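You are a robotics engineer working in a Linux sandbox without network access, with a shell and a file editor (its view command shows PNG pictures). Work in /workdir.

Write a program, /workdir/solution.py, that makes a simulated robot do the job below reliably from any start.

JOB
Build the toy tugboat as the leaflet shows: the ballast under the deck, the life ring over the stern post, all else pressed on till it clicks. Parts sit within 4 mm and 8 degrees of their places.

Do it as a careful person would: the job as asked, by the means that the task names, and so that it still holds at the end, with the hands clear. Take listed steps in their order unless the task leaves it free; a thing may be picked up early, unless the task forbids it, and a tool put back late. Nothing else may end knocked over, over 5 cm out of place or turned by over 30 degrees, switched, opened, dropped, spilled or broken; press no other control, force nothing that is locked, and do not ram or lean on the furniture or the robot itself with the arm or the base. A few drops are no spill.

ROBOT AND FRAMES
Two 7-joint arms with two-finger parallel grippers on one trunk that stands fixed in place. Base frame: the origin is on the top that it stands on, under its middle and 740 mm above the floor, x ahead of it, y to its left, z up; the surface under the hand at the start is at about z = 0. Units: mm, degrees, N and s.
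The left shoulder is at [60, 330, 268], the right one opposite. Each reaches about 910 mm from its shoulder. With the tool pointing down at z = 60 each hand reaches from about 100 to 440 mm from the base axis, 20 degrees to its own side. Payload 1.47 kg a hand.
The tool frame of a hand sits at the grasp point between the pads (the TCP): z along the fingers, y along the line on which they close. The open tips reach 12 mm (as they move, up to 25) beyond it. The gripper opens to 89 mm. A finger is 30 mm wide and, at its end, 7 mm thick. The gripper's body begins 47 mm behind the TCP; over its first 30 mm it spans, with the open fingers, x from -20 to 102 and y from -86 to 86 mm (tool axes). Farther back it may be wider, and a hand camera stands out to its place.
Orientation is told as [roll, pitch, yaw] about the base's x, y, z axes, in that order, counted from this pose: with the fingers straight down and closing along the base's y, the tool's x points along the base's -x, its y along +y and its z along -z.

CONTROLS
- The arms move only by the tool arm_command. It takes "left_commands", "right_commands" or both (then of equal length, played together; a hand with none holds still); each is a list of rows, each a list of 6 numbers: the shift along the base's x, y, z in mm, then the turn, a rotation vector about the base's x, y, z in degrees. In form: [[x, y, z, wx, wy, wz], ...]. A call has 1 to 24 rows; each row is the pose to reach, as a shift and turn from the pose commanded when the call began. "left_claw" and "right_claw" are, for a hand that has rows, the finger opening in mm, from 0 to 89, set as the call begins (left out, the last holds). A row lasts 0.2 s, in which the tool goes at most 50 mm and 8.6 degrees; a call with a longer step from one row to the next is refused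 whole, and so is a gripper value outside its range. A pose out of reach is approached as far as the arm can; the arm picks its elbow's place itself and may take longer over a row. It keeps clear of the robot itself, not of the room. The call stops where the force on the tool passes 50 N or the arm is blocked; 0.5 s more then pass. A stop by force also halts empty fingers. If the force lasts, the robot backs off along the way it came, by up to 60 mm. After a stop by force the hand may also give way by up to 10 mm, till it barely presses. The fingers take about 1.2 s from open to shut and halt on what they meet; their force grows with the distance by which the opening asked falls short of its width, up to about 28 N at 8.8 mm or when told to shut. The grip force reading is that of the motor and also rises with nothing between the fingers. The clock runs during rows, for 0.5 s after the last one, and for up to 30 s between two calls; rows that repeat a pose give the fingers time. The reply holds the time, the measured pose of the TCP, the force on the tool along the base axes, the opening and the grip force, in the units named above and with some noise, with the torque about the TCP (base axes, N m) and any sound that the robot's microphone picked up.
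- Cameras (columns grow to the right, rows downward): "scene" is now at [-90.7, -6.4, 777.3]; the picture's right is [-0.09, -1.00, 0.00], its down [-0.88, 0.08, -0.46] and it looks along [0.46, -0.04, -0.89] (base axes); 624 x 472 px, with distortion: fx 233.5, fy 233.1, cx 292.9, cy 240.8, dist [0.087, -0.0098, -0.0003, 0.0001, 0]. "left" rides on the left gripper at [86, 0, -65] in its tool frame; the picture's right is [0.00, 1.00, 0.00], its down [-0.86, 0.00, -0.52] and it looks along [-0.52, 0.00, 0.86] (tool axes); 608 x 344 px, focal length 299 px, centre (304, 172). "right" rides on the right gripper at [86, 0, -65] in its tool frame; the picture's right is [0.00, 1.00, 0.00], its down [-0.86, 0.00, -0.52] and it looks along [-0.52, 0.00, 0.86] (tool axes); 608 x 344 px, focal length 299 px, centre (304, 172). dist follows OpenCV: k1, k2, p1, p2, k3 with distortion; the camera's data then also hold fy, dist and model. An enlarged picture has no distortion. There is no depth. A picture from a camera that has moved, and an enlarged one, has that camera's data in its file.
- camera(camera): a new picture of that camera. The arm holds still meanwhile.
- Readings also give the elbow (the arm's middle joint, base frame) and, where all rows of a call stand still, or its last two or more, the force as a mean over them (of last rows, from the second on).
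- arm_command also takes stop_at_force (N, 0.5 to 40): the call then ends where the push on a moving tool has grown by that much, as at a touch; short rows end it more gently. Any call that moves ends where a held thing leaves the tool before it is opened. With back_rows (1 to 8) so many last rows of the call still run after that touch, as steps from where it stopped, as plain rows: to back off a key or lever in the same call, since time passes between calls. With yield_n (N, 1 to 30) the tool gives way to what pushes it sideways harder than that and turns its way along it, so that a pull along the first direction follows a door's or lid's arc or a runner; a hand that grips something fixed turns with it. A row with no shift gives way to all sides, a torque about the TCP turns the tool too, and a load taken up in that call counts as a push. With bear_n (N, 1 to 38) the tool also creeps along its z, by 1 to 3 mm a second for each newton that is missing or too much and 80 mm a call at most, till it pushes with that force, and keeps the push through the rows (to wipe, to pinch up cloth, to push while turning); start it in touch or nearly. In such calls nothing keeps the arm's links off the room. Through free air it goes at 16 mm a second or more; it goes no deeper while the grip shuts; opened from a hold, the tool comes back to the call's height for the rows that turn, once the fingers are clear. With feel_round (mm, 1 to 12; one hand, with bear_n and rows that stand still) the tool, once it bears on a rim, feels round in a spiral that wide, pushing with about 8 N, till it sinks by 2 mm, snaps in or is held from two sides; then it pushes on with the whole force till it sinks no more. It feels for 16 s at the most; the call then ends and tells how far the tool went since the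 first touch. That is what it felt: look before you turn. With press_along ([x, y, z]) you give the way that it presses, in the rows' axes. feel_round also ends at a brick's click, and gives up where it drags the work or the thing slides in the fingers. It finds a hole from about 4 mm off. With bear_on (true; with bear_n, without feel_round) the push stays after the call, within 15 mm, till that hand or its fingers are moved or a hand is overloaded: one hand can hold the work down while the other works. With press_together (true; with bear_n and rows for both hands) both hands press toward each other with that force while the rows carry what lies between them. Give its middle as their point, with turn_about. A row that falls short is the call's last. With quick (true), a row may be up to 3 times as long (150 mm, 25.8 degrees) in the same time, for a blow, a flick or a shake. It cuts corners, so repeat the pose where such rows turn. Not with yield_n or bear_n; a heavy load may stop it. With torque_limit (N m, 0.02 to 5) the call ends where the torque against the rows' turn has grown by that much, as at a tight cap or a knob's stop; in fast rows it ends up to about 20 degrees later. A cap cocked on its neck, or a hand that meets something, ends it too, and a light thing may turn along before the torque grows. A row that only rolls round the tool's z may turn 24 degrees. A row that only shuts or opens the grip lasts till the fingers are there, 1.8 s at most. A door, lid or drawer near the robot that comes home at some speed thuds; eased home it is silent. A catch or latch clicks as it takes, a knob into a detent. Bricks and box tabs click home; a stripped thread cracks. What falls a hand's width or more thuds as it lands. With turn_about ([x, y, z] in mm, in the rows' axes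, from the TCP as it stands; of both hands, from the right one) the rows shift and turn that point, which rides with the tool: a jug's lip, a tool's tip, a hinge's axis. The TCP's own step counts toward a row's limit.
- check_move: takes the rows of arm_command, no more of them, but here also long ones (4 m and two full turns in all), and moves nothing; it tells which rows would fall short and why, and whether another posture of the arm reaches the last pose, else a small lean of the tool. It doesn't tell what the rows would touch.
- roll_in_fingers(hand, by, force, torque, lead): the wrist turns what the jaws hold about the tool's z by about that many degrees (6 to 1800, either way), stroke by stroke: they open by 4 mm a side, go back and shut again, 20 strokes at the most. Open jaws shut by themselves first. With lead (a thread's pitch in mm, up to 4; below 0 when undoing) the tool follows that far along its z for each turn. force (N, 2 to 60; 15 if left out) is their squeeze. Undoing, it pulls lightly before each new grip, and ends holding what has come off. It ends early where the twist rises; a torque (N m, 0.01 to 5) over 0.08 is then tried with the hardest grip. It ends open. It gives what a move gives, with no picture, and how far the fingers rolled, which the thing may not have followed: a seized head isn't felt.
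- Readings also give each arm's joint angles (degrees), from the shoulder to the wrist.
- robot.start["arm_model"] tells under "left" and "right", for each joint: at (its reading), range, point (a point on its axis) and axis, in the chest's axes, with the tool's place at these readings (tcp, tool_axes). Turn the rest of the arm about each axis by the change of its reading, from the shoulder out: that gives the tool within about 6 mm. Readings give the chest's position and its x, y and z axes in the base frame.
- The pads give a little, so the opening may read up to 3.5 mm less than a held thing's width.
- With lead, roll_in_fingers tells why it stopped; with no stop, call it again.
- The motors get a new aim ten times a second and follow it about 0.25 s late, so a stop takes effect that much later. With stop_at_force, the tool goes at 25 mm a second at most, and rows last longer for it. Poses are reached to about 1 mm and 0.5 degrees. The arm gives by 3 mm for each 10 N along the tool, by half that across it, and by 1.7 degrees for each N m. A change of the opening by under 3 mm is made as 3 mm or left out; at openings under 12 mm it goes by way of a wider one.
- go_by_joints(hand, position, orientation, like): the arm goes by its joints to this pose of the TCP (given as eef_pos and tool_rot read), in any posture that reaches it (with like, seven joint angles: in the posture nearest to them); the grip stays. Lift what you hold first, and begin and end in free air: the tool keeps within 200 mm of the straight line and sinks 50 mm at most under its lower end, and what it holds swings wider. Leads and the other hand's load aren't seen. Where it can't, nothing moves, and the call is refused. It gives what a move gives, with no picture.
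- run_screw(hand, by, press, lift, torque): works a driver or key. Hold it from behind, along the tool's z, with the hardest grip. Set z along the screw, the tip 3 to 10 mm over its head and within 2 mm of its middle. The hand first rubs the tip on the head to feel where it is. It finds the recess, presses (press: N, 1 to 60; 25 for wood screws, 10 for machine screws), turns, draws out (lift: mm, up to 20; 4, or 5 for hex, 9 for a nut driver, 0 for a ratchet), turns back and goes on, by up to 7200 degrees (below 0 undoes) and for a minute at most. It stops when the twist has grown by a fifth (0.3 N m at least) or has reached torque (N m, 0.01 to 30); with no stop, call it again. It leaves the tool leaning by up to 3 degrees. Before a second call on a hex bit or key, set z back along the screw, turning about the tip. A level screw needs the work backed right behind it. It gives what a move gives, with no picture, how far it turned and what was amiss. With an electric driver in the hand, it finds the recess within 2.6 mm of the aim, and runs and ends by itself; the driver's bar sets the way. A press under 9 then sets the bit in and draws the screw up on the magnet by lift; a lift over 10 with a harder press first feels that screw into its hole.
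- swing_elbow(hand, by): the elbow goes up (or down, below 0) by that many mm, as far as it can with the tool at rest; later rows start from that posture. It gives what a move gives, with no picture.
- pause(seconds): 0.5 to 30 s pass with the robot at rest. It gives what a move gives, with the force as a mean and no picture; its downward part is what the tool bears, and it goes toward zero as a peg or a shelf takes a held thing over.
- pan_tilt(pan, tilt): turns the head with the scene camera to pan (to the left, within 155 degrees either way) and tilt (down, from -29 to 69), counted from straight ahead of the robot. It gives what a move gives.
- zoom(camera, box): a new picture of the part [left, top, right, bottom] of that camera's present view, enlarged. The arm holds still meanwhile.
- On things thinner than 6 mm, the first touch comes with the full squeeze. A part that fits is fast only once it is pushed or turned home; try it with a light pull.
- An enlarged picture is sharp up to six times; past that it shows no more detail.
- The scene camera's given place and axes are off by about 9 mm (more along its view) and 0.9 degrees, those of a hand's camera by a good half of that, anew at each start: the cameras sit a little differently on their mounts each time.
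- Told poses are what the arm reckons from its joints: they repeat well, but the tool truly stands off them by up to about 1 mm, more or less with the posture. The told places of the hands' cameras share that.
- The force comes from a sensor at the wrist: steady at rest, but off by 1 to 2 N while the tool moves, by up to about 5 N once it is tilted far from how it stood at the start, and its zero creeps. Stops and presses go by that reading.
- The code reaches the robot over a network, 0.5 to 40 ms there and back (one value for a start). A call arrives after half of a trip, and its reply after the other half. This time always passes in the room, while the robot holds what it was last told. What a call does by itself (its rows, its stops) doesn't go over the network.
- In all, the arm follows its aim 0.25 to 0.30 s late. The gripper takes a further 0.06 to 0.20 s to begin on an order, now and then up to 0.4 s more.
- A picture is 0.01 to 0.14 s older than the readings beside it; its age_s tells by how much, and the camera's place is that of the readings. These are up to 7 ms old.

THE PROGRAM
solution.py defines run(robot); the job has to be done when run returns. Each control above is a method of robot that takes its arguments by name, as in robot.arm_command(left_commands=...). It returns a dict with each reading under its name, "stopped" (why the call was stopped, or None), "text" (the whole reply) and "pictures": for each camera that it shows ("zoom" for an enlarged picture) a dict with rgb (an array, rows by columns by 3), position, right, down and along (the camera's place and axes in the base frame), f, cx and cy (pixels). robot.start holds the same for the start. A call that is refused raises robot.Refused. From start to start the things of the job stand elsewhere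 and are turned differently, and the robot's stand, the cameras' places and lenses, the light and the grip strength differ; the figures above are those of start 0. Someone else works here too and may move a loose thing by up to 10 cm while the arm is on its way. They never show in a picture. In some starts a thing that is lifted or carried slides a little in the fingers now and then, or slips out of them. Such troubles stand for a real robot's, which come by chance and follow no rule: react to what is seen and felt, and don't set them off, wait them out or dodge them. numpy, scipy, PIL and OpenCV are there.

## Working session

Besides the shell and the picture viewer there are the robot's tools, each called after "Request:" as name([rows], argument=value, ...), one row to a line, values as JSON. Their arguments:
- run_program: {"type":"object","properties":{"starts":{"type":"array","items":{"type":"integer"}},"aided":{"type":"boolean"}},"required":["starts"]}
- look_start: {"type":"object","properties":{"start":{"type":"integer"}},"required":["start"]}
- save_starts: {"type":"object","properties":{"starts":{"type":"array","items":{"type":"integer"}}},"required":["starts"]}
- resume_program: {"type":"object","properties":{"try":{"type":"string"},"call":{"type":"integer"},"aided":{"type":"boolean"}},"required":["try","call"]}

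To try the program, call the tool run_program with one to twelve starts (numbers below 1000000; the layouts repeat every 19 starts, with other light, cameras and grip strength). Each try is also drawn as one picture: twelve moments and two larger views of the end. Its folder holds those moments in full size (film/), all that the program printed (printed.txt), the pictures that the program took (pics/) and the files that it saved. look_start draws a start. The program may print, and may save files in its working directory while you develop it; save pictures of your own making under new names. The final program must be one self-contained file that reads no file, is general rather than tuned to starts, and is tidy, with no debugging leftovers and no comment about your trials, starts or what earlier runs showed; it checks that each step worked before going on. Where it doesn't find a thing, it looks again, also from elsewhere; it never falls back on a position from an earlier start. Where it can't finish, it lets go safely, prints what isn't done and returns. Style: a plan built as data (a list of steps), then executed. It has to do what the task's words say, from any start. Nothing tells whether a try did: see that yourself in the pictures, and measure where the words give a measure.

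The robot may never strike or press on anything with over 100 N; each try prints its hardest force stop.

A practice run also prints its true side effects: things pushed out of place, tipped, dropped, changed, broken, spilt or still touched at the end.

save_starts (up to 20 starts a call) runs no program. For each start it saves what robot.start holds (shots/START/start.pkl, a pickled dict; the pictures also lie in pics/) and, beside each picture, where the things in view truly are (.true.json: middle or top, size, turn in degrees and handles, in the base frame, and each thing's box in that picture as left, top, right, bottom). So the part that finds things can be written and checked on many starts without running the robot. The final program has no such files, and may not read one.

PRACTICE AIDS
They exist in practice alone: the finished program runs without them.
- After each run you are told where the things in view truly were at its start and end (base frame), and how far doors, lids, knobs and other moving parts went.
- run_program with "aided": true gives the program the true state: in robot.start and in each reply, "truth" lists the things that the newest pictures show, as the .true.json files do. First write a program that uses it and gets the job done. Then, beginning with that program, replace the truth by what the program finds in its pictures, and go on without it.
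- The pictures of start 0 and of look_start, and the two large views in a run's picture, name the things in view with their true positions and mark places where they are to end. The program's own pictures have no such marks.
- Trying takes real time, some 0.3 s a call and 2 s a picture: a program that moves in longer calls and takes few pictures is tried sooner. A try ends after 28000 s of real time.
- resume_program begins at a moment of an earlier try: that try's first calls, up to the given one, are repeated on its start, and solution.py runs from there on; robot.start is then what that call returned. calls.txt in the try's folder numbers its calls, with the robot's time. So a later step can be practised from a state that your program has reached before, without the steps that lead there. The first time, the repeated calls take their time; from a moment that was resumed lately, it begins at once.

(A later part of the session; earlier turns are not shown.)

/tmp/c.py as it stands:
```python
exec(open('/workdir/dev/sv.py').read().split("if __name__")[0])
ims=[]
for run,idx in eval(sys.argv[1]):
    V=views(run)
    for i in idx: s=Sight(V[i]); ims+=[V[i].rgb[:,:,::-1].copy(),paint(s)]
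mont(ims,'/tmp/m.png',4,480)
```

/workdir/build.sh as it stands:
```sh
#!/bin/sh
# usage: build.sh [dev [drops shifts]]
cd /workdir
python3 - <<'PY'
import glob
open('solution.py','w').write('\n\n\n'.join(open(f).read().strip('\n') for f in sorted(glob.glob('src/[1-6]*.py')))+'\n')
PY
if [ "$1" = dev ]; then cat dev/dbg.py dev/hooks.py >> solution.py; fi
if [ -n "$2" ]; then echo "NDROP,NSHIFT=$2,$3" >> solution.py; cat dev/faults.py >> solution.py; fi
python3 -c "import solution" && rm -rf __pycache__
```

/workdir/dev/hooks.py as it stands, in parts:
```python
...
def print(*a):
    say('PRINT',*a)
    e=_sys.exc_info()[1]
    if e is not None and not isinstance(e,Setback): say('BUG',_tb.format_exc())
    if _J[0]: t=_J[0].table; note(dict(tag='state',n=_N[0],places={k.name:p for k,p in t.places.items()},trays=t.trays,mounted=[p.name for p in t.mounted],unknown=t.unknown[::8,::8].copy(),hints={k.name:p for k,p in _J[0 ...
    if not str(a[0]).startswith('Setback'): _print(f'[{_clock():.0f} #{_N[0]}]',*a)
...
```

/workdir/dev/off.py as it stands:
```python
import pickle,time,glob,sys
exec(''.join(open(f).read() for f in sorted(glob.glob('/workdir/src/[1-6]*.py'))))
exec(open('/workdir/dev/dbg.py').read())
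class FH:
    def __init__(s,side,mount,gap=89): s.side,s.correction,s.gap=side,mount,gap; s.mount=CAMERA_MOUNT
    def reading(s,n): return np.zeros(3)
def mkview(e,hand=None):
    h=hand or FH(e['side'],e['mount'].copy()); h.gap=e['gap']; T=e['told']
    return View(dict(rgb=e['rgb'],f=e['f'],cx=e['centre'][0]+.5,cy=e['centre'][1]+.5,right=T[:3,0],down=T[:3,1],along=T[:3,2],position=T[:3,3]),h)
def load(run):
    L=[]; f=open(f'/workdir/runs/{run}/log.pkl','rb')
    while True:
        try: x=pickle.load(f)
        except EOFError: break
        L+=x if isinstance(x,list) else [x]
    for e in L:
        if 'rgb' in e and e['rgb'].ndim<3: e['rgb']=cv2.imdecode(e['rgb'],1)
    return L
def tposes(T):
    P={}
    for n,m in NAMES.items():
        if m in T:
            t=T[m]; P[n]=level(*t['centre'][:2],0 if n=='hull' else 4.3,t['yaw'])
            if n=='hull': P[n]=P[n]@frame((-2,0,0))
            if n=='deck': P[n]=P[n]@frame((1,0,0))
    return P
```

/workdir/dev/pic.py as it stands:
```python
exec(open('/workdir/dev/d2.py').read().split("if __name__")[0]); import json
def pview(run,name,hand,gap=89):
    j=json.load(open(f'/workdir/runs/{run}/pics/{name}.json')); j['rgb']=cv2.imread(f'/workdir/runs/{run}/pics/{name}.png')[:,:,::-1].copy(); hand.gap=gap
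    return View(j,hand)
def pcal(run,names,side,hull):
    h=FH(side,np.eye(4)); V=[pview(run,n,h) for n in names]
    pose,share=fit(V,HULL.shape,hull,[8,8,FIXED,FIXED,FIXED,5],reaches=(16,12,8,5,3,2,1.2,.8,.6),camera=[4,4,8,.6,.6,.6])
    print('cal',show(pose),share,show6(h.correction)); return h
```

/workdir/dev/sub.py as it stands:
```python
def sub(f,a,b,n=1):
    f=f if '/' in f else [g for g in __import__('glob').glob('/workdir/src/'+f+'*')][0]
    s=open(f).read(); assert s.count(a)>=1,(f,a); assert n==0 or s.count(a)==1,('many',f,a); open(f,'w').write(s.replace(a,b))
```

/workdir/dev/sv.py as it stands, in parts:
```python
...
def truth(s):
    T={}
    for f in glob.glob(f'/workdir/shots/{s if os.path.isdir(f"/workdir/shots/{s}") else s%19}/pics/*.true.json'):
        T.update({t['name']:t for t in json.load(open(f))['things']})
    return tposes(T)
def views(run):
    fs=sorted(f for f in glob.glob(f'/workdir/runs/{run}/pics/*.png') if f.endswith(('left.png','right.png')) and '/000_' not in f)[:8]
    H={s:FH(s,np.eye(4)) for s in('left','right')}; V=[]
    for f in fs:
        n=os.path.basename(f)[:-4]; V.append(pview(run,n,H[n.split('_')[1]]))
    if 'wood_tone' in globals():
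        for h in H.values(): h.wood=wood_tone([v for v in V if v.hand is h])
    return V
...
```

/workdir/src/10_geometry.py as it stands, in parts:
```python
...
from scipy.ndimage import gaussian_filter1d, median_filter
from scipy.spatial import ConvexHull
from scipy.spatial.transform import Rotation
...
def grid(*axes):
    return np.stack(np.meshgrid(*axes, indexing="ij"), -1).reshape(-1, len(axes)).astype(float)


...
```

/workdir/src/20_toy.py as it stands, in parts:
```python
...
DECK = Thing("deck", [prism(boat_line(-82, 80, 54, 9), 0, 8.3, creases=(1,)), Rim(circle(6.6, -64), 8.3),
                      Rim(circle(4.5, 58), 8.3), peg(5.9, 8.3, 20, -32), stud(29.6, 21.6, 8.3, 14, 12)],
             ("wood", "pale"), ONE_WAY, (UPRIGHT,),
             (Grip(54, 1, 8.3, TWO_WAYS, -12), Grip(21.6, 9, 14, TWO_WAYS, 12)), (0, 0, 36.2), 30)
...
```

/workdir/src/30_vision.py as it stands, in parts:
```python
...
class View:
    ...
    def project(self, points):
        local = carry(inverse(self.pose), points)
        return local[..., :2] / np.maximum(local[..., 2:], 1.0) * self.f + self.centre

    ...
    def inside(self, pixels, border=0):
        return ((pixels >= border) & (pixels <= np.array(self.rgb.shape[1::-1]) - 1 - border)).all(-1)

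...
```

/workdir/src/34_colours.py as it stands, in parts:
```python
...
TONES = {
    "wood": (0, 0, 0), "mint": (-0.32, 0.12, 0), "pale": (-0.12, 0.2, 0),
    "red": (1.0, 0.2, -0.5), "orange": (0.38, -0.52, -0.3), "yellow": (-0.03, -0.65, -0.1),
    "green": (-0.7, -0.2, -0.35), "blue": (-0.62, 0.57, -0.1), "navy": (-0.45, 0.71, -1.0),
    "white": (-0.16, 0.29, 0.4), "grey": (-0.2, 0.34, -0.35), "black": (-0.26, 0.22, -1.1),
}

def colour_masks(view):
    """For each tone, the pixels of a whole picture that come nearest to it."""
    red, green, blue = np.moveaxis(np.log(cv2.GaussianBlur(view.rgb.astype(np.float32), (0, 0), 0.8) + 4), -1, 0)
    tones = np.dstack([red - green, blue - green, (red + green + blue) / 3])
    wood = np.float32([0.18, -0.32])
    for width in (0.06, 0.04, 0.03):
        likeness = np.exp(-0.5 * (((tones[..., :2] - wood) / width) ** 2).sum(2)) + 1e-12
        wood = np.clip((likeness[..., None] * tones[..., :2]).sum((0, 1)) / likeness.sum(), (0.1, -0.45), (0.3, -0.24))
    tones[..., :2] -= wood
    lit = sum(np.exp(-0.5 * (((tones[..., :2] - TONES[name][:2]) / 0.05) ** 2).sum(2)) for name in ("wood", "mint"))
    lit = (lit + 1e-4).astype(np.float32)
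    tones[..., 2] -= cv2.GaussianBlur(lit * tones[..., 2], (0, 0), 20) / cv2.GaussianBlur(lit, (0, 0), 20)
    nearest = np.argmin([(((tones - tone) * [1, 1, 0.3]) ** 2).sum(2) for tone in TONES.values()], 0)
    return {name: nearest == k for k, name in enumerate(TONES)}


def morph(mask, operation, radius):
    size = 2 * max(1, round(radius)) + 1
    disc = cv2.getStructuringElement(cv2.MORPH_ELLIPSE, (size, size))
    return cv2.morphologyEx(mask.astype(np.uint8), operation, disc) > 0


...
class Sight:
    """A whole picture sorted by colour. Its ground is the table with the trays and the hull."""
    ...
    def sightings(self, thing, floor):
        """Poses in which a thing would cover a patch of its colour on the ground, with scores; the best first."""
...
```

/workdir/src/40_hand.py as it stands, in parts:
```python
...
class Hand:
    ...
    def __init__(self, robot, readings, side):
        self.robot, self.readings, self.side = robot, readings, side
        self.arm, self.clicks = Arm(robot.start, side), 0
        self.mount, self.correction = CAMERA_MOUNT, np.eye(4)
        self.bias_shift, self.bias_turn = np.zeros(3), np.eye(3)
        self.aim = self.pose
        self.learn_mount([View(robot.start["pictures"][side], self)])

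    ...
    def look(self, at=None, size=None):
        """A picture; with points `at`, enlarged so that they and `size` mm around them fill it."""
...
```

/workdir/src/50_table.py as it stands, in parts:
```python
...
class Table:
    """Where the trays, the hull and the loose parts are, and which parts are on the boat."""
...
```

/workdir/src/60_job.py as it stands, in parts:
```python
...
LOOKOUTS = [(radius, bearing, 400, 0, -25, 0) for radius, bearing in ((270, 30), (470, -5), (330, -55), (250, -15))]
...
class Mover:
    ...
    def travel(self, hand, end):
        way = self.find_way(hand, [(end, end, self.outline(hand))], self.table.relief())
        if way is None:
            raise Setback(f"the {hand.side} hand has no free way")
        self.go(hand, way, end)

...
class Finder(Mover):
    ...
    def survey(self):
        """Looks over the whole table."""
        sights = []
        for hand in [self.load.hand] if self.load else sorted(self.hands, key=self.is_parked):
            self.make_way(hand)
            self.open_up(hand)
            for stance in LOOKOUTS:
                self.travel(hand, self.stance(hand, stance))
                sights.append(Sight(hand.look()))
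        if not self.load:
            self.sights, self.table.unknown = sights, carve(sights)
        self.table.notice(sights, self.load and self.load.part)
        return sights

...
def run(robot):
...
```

View /tmp/m.png

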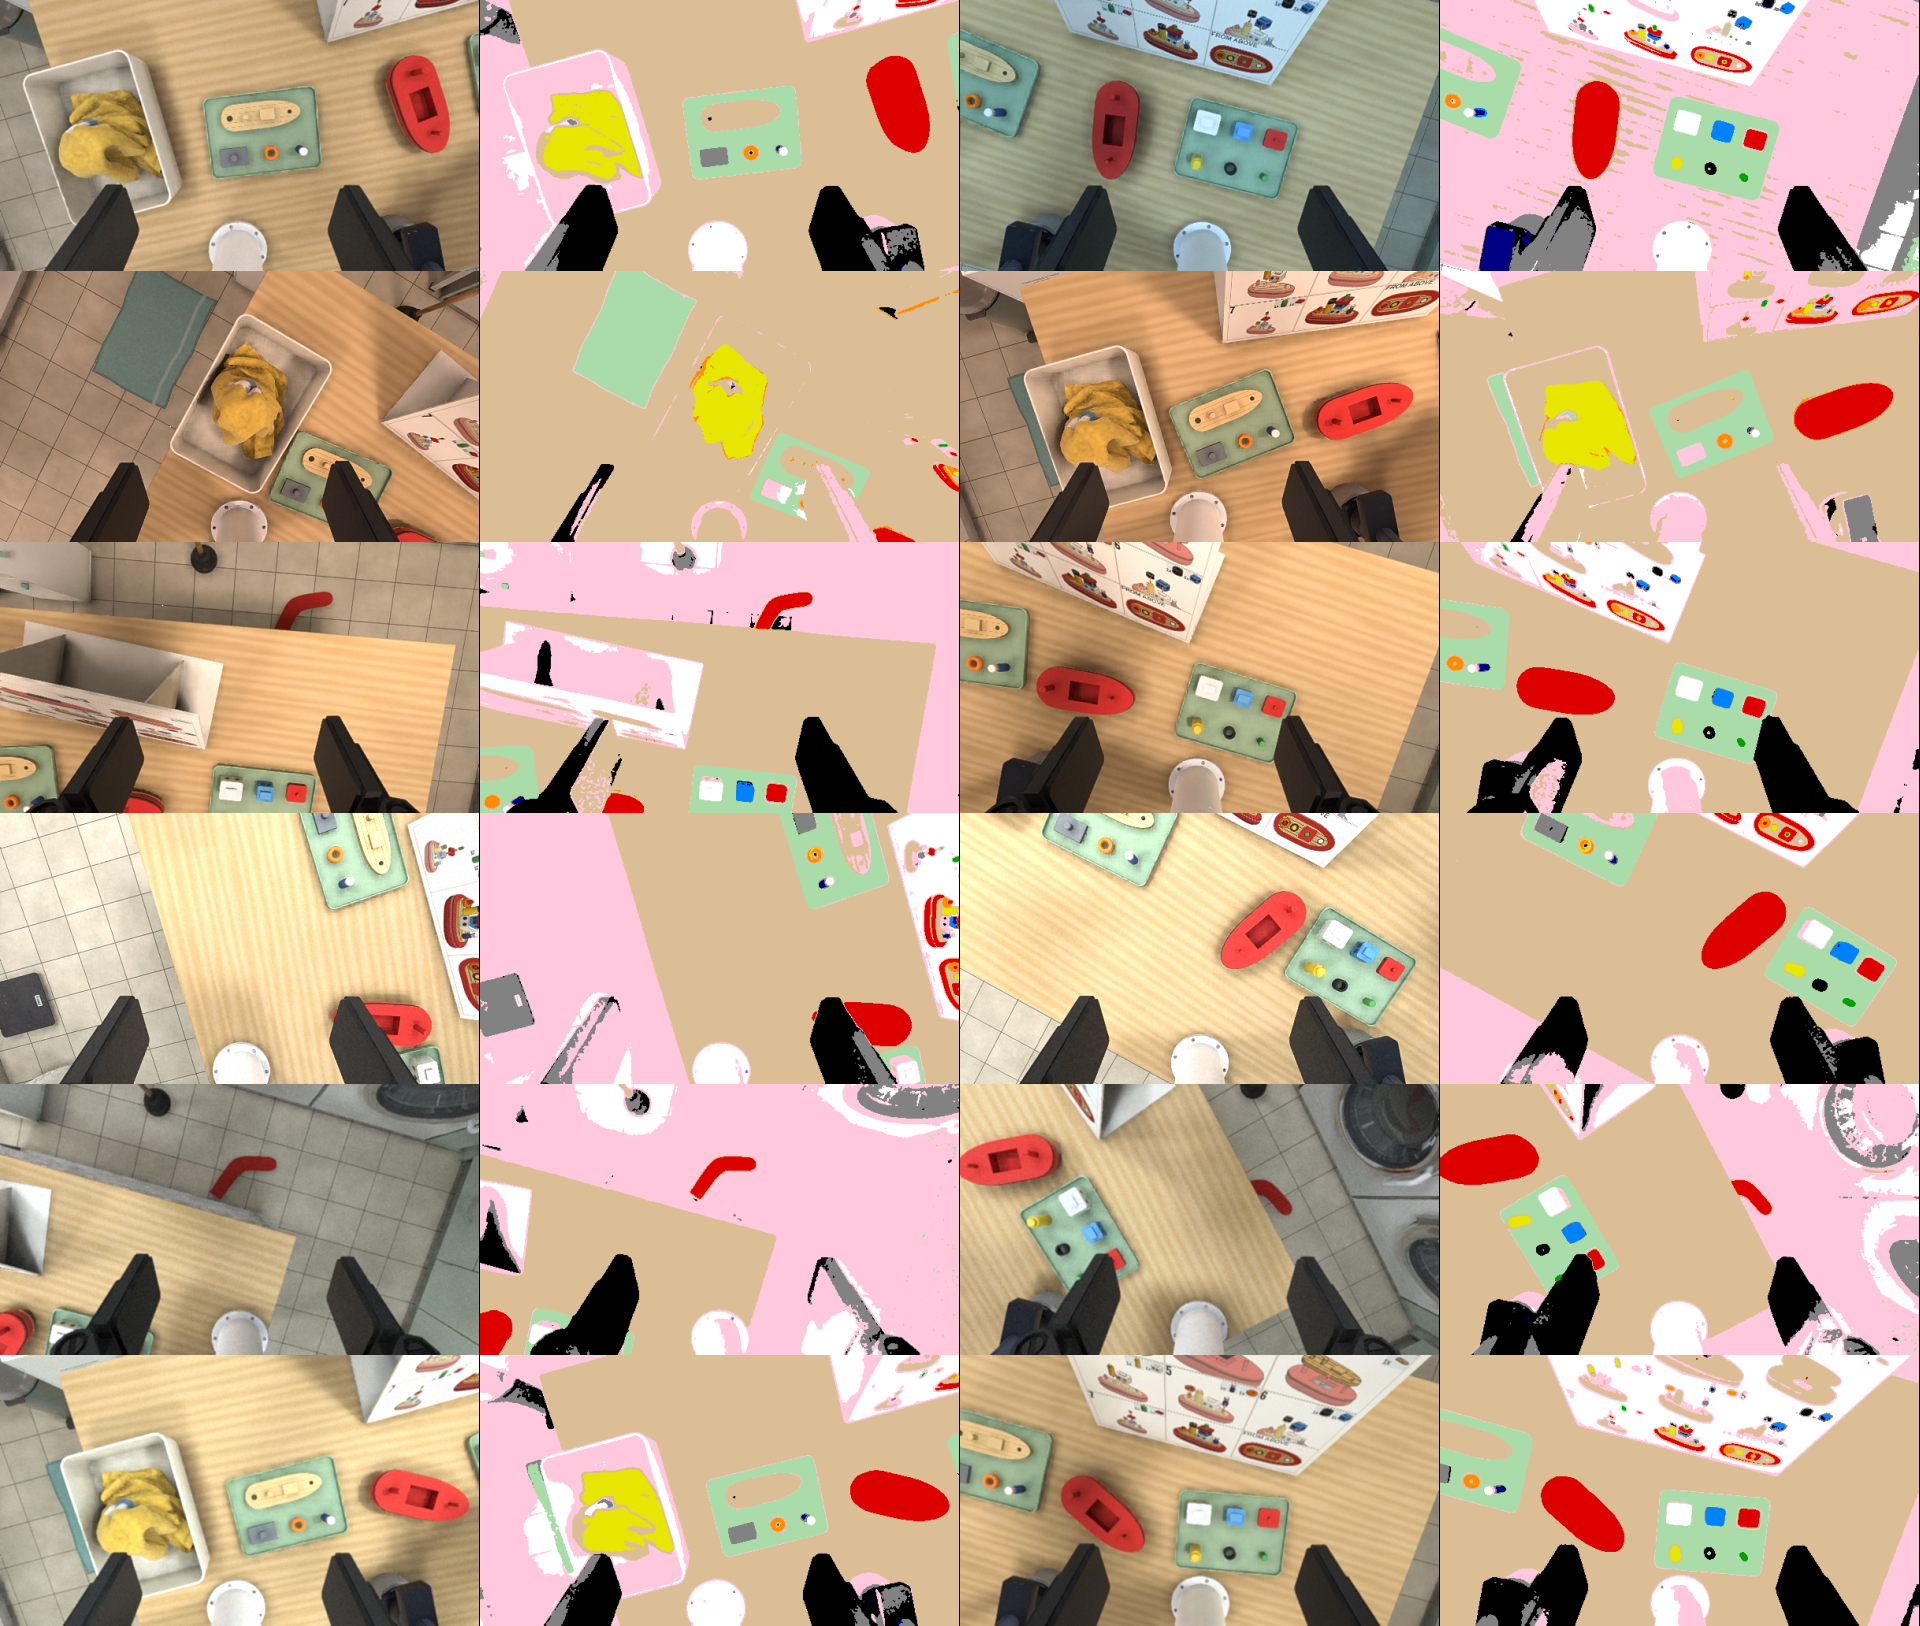

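```bash
cd /workdir && sed -n 1,14p src/10_geometry.py && cat > /tmp/e.py <<'E'
exec(open('dev/sub.py').read())
sub('34','''def colour_masks(view):
    """For each tone, the pixels of a whole picture that come nearest to it."""
    red, green, blue = np.moveaxis(np.log(cv2.GaussianBlur(view.rgb.astype(np.float32), (0, 0), 0.8) + 4), -1, 0)
    tones = np.dstack([red - green, blue - green, (red + green + blue) / 3])
    wood = np.float32([0.18, -0.32])
    for width in (0.06, 0.04, 0.03):
        likeness = np.exp(-0.5 * (((tones[..., :2] - wood) / width) ** 2).sum(2)) + 1e-12
        wood = np.clip((likeness[..., None] * tones[..., :2]).sum((0, 1)) / likeness.sum(), (0.1, -0.45), (0.3, -0.24))
    tones[..., :2] -= wood
''','''def tones_of(view):
    red, green, blue = np.moveaxis(np.log(cv2.GaussianBlur(view.rgb.astype(np.float32), (0, 0), 0.8) + 4), -1, 0)
    return np.dstack([red - green, blue - green, (red + green + blue) / 3])


def wood_tint(views):
    """The tint in which a camera shows the wood: most of the table before the robot is wood or mint."""
    spots, tints = grid(range(0, 400, 8), range(-400, 400, 8), (0,)), []
    for view in views:
        pixels = view.project(spots)
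        columns, rows = pixels[view.inside(pixels)].round().astype(int).T
        tints.append(tones_of(view)[rows, columns, :2])
    seen, guesses = KDTree(np.vstack(tints)), grid(np.arange(-0.2, 0.55, 0.01), np.arange(-0.65, 0.05, 0.01))
    counts = sum(seen.query_ball_point(guesses + TONES[name][:2], 0.04, return_length=True)
                 for name in ("wood", "mint"))
    return guesses[counts.argmax()].astype(np.float32)


def colour_masks(view):
    """For each tone, the pixels of a whole picture that come nearest to it."""
    tones, shift = tones_of(view), 0
    tones[..., :2] -= view.hand.wood
    for width in (0.04, 0.03):
        likeness = np.exp(-0.5 * (((tones[..., :2] - shift) / width) ** 2).sum(2)) + 1e-12
        shift = np.clip((likeness[..., None] * tones[..., :2]).sum((0, 1)) / likeness.sum(), -0.04, 0.04)
    tones[..., :2] -= shift
''')
sub('60','''            for stance in LOOKOUTS:
                self.travel(hand, self.stance(hand, stance))
                sights.append(Sight(hand.look()))
''','''            views = []
            for stance in LOOKOUTS:
                self.travel(hand, self.stance(hand, stance))
                views.append(hand.look())
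            hand.wood = wood_tint(views)
            sights += [Sight(view) for view in views]
''')
sub('40','''        self.bias_shift, self.bias_turn = np.zeros(3), np.eye(3)
''','''        self.bias_shift, self.bias_turn = np.zeros(3), np.eye(3)
        self.wood = None    # the tint in which its camera shows the table
''')
sub('10','import ConvexHull','import ConvexHull, KDTree')
E
python3 /tmp/e.py; sed -i "s/'wood_tone' in/'wood_tint' in/; s/h.wood=wood_tone/h.wood=wood_tint/" dev/sv.py; sed -i 's/s.mount=CAMERA_MOUNT/s.mount=CAMERA_MOUNT; s.wood=np.float32([.18,-.32])/' dev/off.py; ./build.sh; python3 dev/lint.py; time python3 dev/sv.py 033 027 026; python3 /tmp/c.py "[('033_start254',(3,7)),('033_start228',(0,3,5,7)),('033_start252',(0,3)),('033_start247',(3,7))]"
```

```text
"""Builds the toy tugboat as the leaflet shows. Units: mm, degrees, N."""
from contextlib import suppress
from copy import copy
from dataclasses import dataclass, replace
from functools import cached_property, lru_cache, partial
from itertools import product

import cv2
import numpy as np
from scipy.ndimage import gaussian_filter1d, median_filter
from scipy.spatial import ConvexHull
from scipy.spatial.transform import Rotation


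unused def run
undefined set()
033_start203    trays 2 free 0.93 seen [3, 4, 0, 4, 4, 4, 3, 4, 4, 4, 3] 37 ['deck:MISSING'] blocked [] [ 0.19 -0.35] [ 0.25 -0.36]
033_start219    trays 2 free 0.85 seen [4, 5, 4, 3, 4, 4, 3, 3, 2, 2] 34 [] blocked [] [ 0.13 -0.3 ] [ 0.17 -0.33]
033_start225    trays 2 free 0.95 seen [4, 2, 3, 4, 3, 4, 3, 5, 6, 4, 4] 42 [] blocked [] [ 0.28 -0.42] [ 0.2  -0.38]
033_start228    trays 2 free 0.89 seen [4, 4, 3, 3, 2, 4, 4, 3, 3, 3, 2] 35 [] blocked [] [ 0.31 -0.4 ] [ 0.26 -0.38]
033_start233    trays 2 free 0.97 seen [4, 2, 1, 4, 4, 4, 4, 4, 4, 4, 3] 38 ['hull:16/0', 'funnel:18/0', 'funnel top:16/0', 'roof:17/0'] blocked [] [ 0.15 -0.29] [ 0.12 -0.26]
033_start235    trays 2 free 0.98 seen [5, 4, 4, 4, 3, 6, 6, 4, 3, 3, 4] 46 [] blocked [] [ 0.06 -0.26] [ 0.17 -0.3 ]
033_start247    trays 2 free 0.87 seen [4, 4, 3, 3, 3, 4, 5, 3, 3, 3, 2] 37 [] blocked [] [ 0.08 -0.25] [ 0.14 -0.29]
033_start252    trays 2 free 0.97 seen [4, 2, 1, 4, 4, 2, 1, 4, 4, 3, 3] 32 [] blocked [] [ 0.13 -0.28] [ 0.13 -0.27]
033_start254    trays 2 free 0.98 seen [4, 4, 4, 3, 3, 6, 5, 4, 3, 3, 4] 43 [] blocked [] [ 0.18 -0.3 ] [-0.02 -0.17]
033_start255    trays 2 free 0.96 seen [4, 4, 4, 4, 3, 6, 6, 4, 3, 3, 3] 44 [] blocked [] [ 0.2  -0.31] [ 0.18 -0.31]
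033_start269    trays 2 free 0.89 seen [4, 3, 3, 3, 3, 4, 4, 2, 3, 3, 2] 34 ['funnel:18/0', 'cabin:19/0', 'funnel top:15/0', 'wheelhouse:20/0', 'roof:21/0', 'lamp:14/0'] blocked [] [ 0.14 -0.29] [ 0.15 -0.3 ]
033_start281    trays 2 free 0.99 seen [2, 2, 3, 4, 4, 4, 3, 6, 7, 4, 5] 44 [] blocked [] [ 0.12 -0.3 ] [ 0.07 -0.24]
027_start1900   trays 2 free 0.88 seen [4, 4, 3, 3, 2, 4, 5, 3, 3, 3, 2] 36 [] blocked [] [ 0.19 -0.35] [ 0.13 -0.33]
027_start1901   trays 2 free 0.96 seen [4, 1, 1, 5, 4, 4, 4, 4, 4, 4, 4] 39 [] blocked [] [ 0.22 -0.38] [ 0.23 -0.37]
027_start1902   trays 2 free 0.93 seen [4, 3, 3, 4, 4, 4, 4, 4, 4, 3, 3] 40 [] blocked [] [ 0.15 -0.3 ] [ 0.13 -0.27]
027_start1903   trays 2 free 0.88 seen [4, 3, 3, 3, 3, 3, 5, 3, 3, 3, 2] 35 [] blocked [] [ 0.16 -0.3 ] [ 0.24 -0.35]
027_start1904   trays 2 free 0.87 seen [4, 3, 4, 3, 4, 4, 3, 3, 3, 2] 33 [] blocked [] [ 0.23 -0.42] [ 0.14 -0.38]
027_start1906   trays 2 free 0.90 seen [4, 4, 3, 3, 3, 3, 4, 3, 3, 3, 2] 35 [] blocked [] [ 0.18 -0.26] [ 0.12 -0.23]
027_start1908   trays 2 free 0.96 seen [4, 4, 4, 4, 3, 5, 6, 4, 3, 3] 40 ['sailor:15/0'] blocked [] [ 0.16 -0.32] [ 0.21 -0.35]
027_start1910   trays 2 free 0.86 seen [3, 4, 4, 3, 3, 5, 3, 4, 3, 2] 34 [] blocked [] [ 0.23 -0.37] [ 0.21 -0.34]
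027_start1912   trays 2 free 0.97 seen [4, 2, 1, 4, 4, 4, 4, 4, 4, 4, 4] 39 ['roof:14/0'] blocked [] [ 0.13 -0.25] [ 0.16 -0.25]
026_start100    trays 2 free 0.96 seen [4, 2, 1, 4, 4, 3, 3, 4, 4, 4, 3] 36 [] blocked [] [ 0.17 -0.31] [ 0.18 -0.28]
026_start102    trays 2 free 0.98 seen [4, 4, 4, 3, 3, 6, 5, 3, 3] 35 [] blocked [] [ 0.16 -0.33] [ 0.18 -0.32]
026_start106    trays 2 free 0.96 seen [4, 1, 1, 4, 4, 4, 4, 4, 4, 4, 3] 37 [] blocked [] [ 0.15 -0.29] [ 0.23 -0.34]
026_start110    trays 2 free 0.99 seen [3, 2, 3, 4, 5, 3, 2, 6, 7, 5, 6] 46 ['ballast:15/0'] blocked [] [ 0.23 -0.39] [ 0.27 -0.42]
026_start111    trays 2 free 0.96 seen [4, 2, 3, 5, 3, 3, 3, 5, 6, 4, 4] 42 [] blocked [] [ 0.15 -0.3 ] [ 0.18 -0.29]
026_start113    trays 2 free 0.99 seen [4, 4, 4, 3, 3, 6, 5, 3, 3, 3] 38 ['cabin:16/0', 'sailor:15/0'] blocked [] [ 0.17 -0.35] [ 0.19 -0.38]
026_start78     trays 2 free 0.93 seen [4, 3, 3, 4, 4, 4, 4, 4, 4, 4, 3] 41 ['deck:14/0'] blocked [] [ 0.19 -0.33] [ 0.19 -0.34]
026_start9      trays 2 free 0.87 seen [4, 3, 3, 3, 3, 4, 5, 2, 3, 3, 2] 35 [] blocked [] [ 0.15 -0.32] [ 0.15 -0.3 ]
026_start95     trays 2 free 0.86 seen [4, 4, 3, 3, 2, 4, 4, 3, 3, 3, 2] 35 [] blocked [] [ 0.16 -0.34] [ 0.19 -0.36]
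real	5m13.615s
user	9m58.320s
sys	0m6.491s
```

View /tmp/m.png

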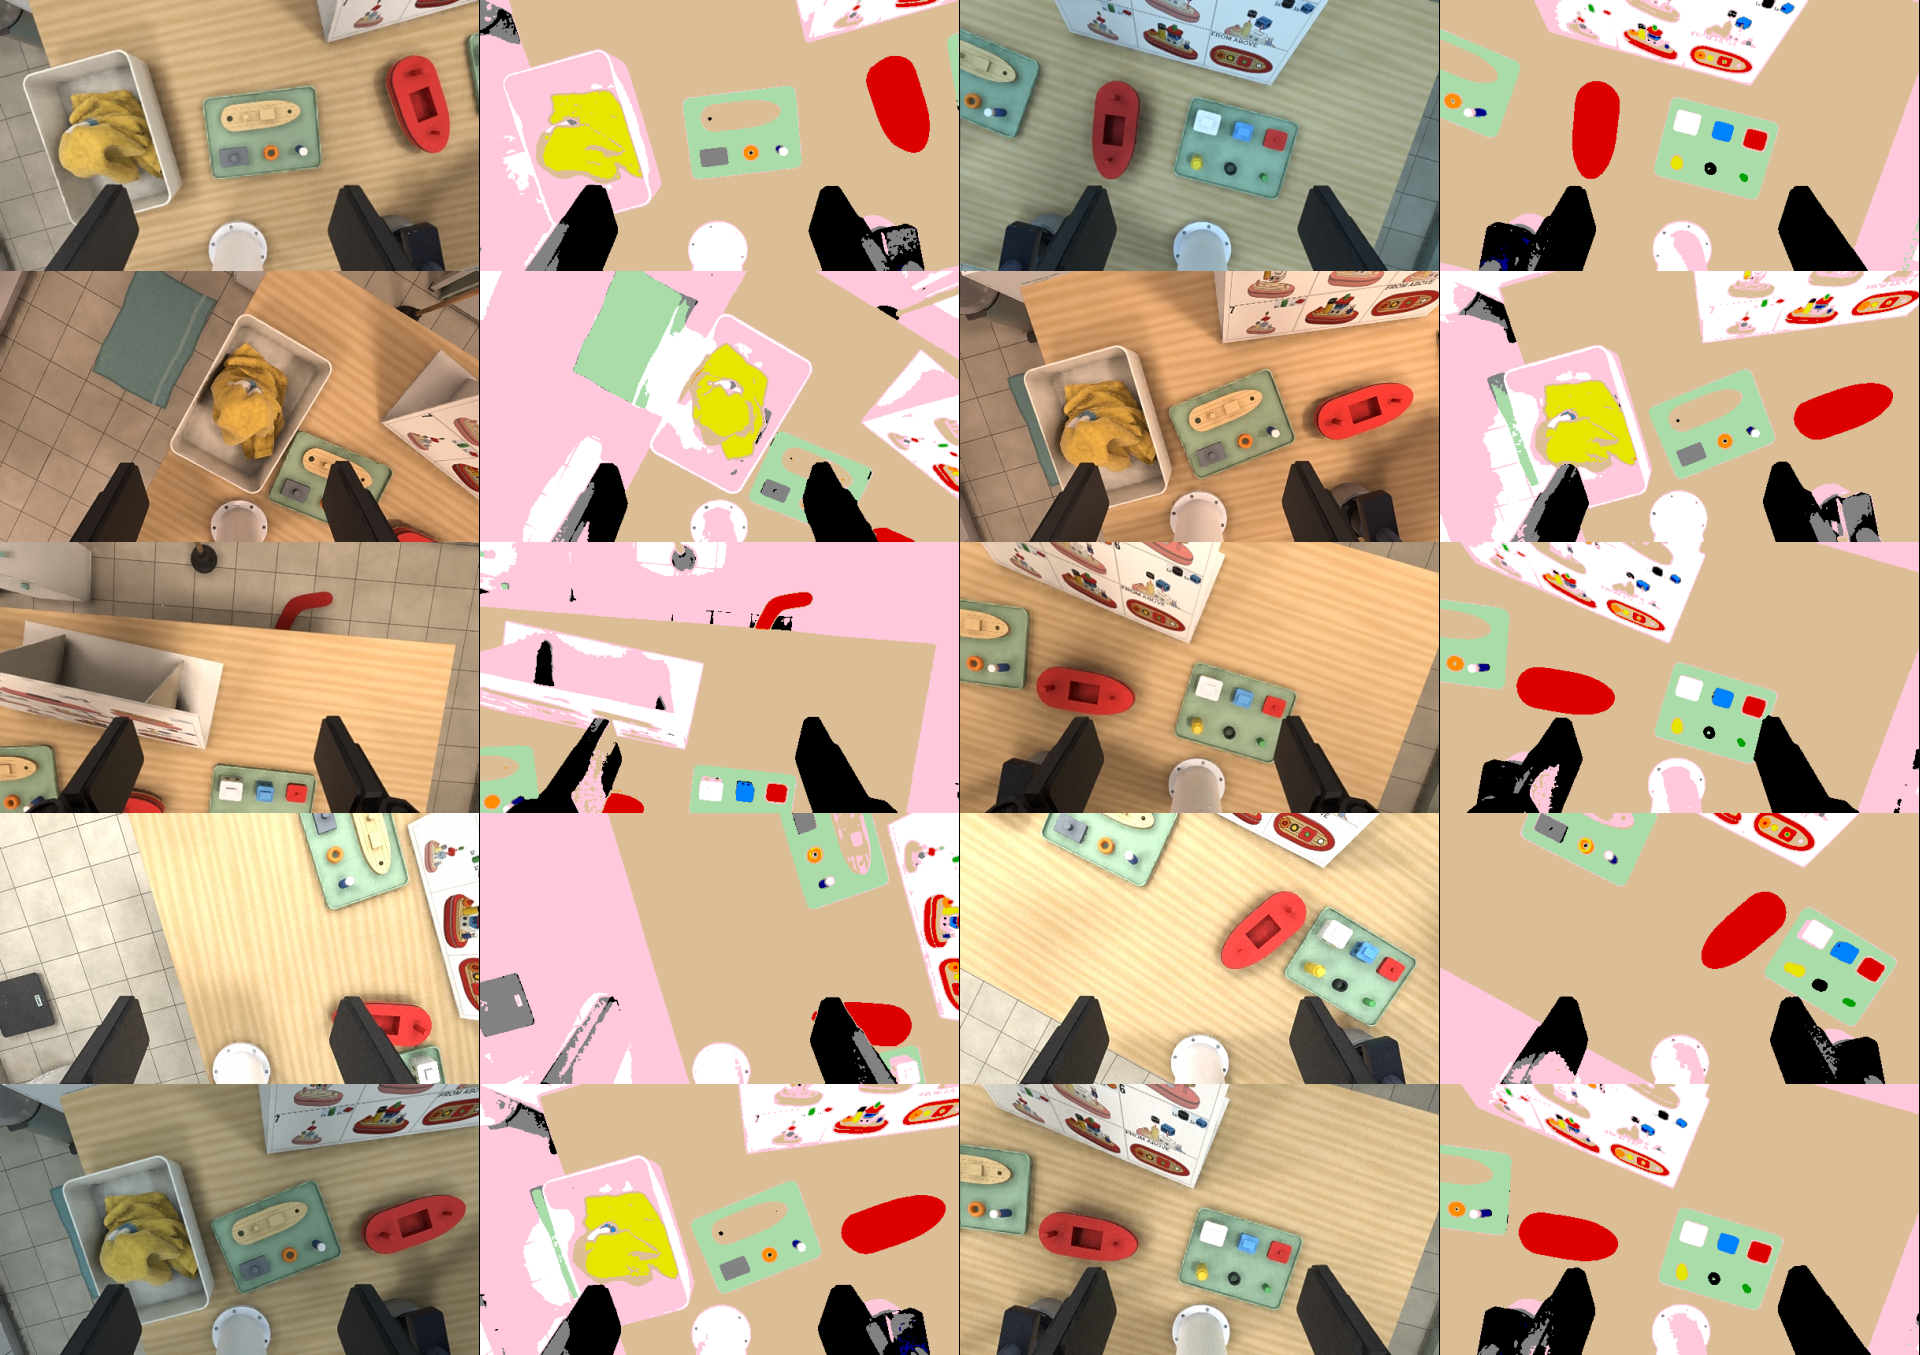

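```bash
cd /workdir && python3 /tmp/c.py "[('033_start203',(0,1,2,3)),('033_start252',(0,1)),('027_start1901',(0,1))]"; cat > /tmp/d.py <<'E'
exec(open('/workdir/dev/sv.py').read().split("if __name__")[0])
for run in('033_start203','033_start252','033_start233','027_start1901','026_start106','027_start1912','026_start100'):
    V=views(run); t=Table(); P=truth(int(run.split('start')[1]))
    print(run,[[round(float(sc),2) for sc,p in Sight(v).sightings(DECK,lambda p:4.2)[:1]] for v in V])
E
python3 /tmp/d.py
```

```text
033_start203 [[0.73], [], [], [], [], [], [], []]
033_start252 [[0.74], [0.89], [0.65], [], [], [], [], []]
033_start233 [[0.79], [0.9], [0.79], [], [], [], [], []]
027_start1901 [[0.56], [0.88], [], [], [], [], [], []]
026_start106 [[0.65], [0.81], [0.56], [], [], [], [], []]
027_start1912 [[0.65], [0.88], [], [], [], [], [], []]
026_start100 [[0.74], [0.91], [0.67], [], [], [], [], []]
```

View /tmp/m.png

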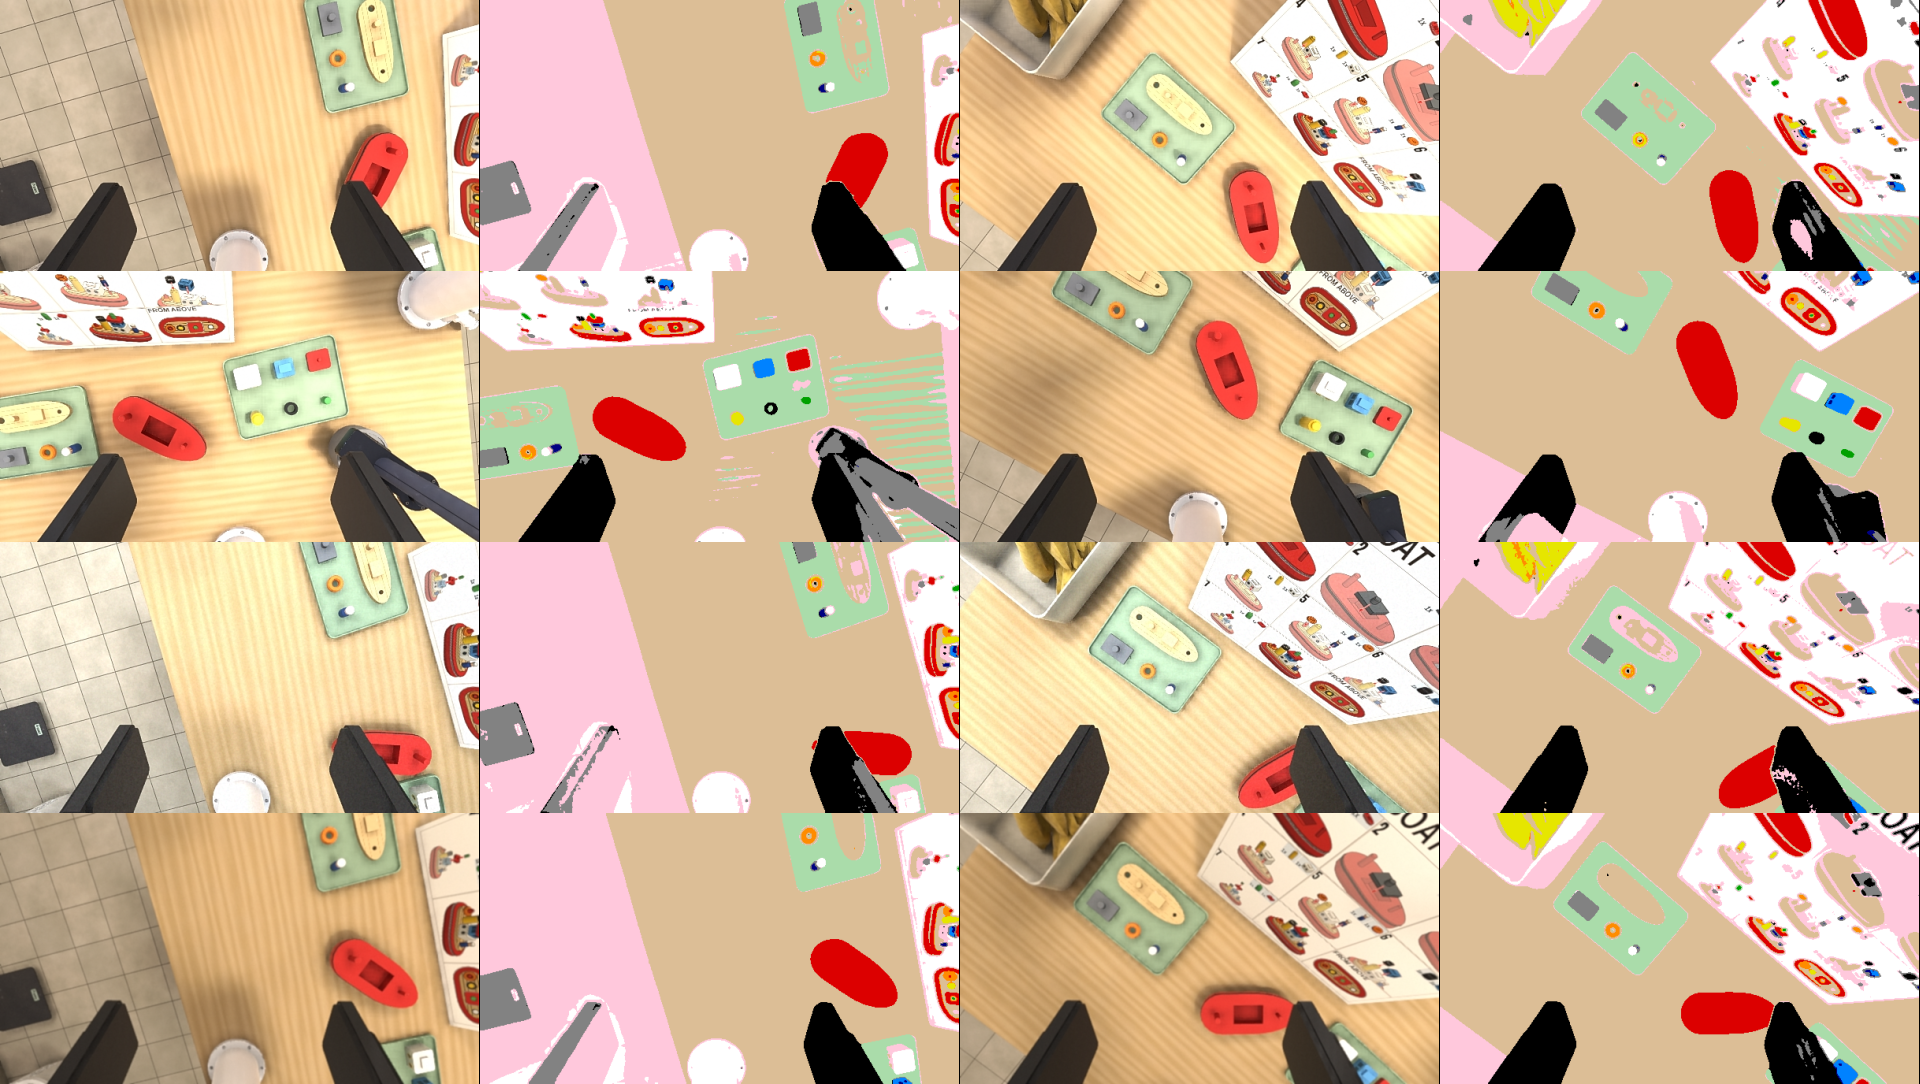

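```bash
cd /workdir && python3 - <<'E'
s=open('src/34_colours.py').read()
a=s.index('def tones_of'); b=s.index('def morph')
s=s[:a].rstrip('\n')+'''
TO_TONES = np.float32([[1, 0, 1 / 3], [-1, -1, 1 / 3], [0, 1, 1 / 3]])


def logs_of(view):
    return np.log(cv2.GaussianBlur(view.rgb.astype(np.float32), (0, 0), 0.8) + 4)


def wood_tint(views):
    """The tint in which a camera shows the wood: most of the table before the robot is wood or mint."""
    spots, tints = grid(range(0, 400, 8), range(-400, 400, 8), (0,)), []
    for view in views:
        pixels = view.project(spots)
        columns, rows = pixels[view.inside(pixels)].round().astype(int).T
        tints.append(logs_of(view)[rows, columns] @ TO_TONES[:, :2])
    seen, guesses = KDTree(np.vstack(tints)), grid(np.arange(-0.2, 0.55, 0.01), np.arange(-0.65, 0.05, 0.01))
    counts = sum(seen.query_ball_point(guesses + TONES[name][:2], 0.04, return_length=True)
                 for name in ("wood", "mint"))
    return guesses[counts.argmax()]


def colour_masks(view):
    """For each tone, the pixels of a whole picture that come nearest to it."""
    logs, wood = logs_of(view), view.hand.wood
    tones, clipped = logs @ TO_TONES, logs > np.log(250)

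    def likeness(tint, width):
        return np.exp(-0.5 * (((tones[..., :2] - np.float32(tint)) / width) ** 2).sum(2))

    for width in (0.04, 0.03):
        weights = likeness(wood, width) * ~clipped.any(2) + 1e-12
        mean = (weights[..., None] * tones[..., :2]).sum((0, 1)) / weights.sum()
        wood = np.clip(mean, view.hand.wood - 0.04, view.hand.wood + 0.04)
    lit = sum(likeness(wood + TONES[name][:2], 0.05) for name in ("wood", "mint")) + 1e-4
    light = cv2.GaussianBlur(lit * tones[..., 2], (0, 0), 20) / cv2.GaussianBlur(lit, (0, 0), 20)

    def misfit(tone):
        """A channel that is clipped may be as much brighter as suits the tone."""
        colour = np.float32([wood[0] + tone[0], 0, wood[1] + tone[1]])
        rest = logs - colour
        red, blue, brightness = np.moveaxis(np.where(clipped, rest.max(2, keepdims=True), rest) @ TO_TONES, -1, 0)
        return red ** 2 + blue ** 2 + (0.3 * (brightness + colour.mean() - light - tone[2])) ** 2

    nearest = np.argmin([misfit(tone) for tone in TONES.values()], 0)
    return {name: nearest == k for k, name in enumerate(TONES)}


'''+s[b:]
open('src/34_colours.py','w').write(s)
E
./build.sh; python3 dev/lint.py; python3 /tmp/d.py; python3 /tmp/c.py "[('033_start203',(0,1,2,3)),('033_start252',(0,1,2,3)),('027_start1906',(6,7))]"; cat > /tmp/t.py <<'E'
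exec(open('/workdir/dev/sv.py').read().split("if __name__")[0])
V=views('033_start203'); t=time.time(); Sight(V[1]); print(time.time()-t); t=time.time(); wood_tint(V[:4]); print(time.time()-t)
E
python3 /tmp/t.py
```

```text
unused def run
undefined set()
033_start203 [[0.83], [0.89], [0.79], [], [], [], [], []]
033_start252 [[0.74], [0.9], [0.65], [], [], [], [], []]
033_start233 [[0.79], [0.9], [0.79], [], [], [], [], []]
027_start1901 [[0.56], [0.88], [], [], [], [], [], []]
026_start106 [[0.65], [0.81], [0.56], [], [], [], [], []]
027_start1912 [[0.65], [0.88], [], [], [], [], [], []]
026_start100 [[0.74], [0.9], [0.68], [], [], [], [], []]
0.24329710006713867
0.030816316604614258
```

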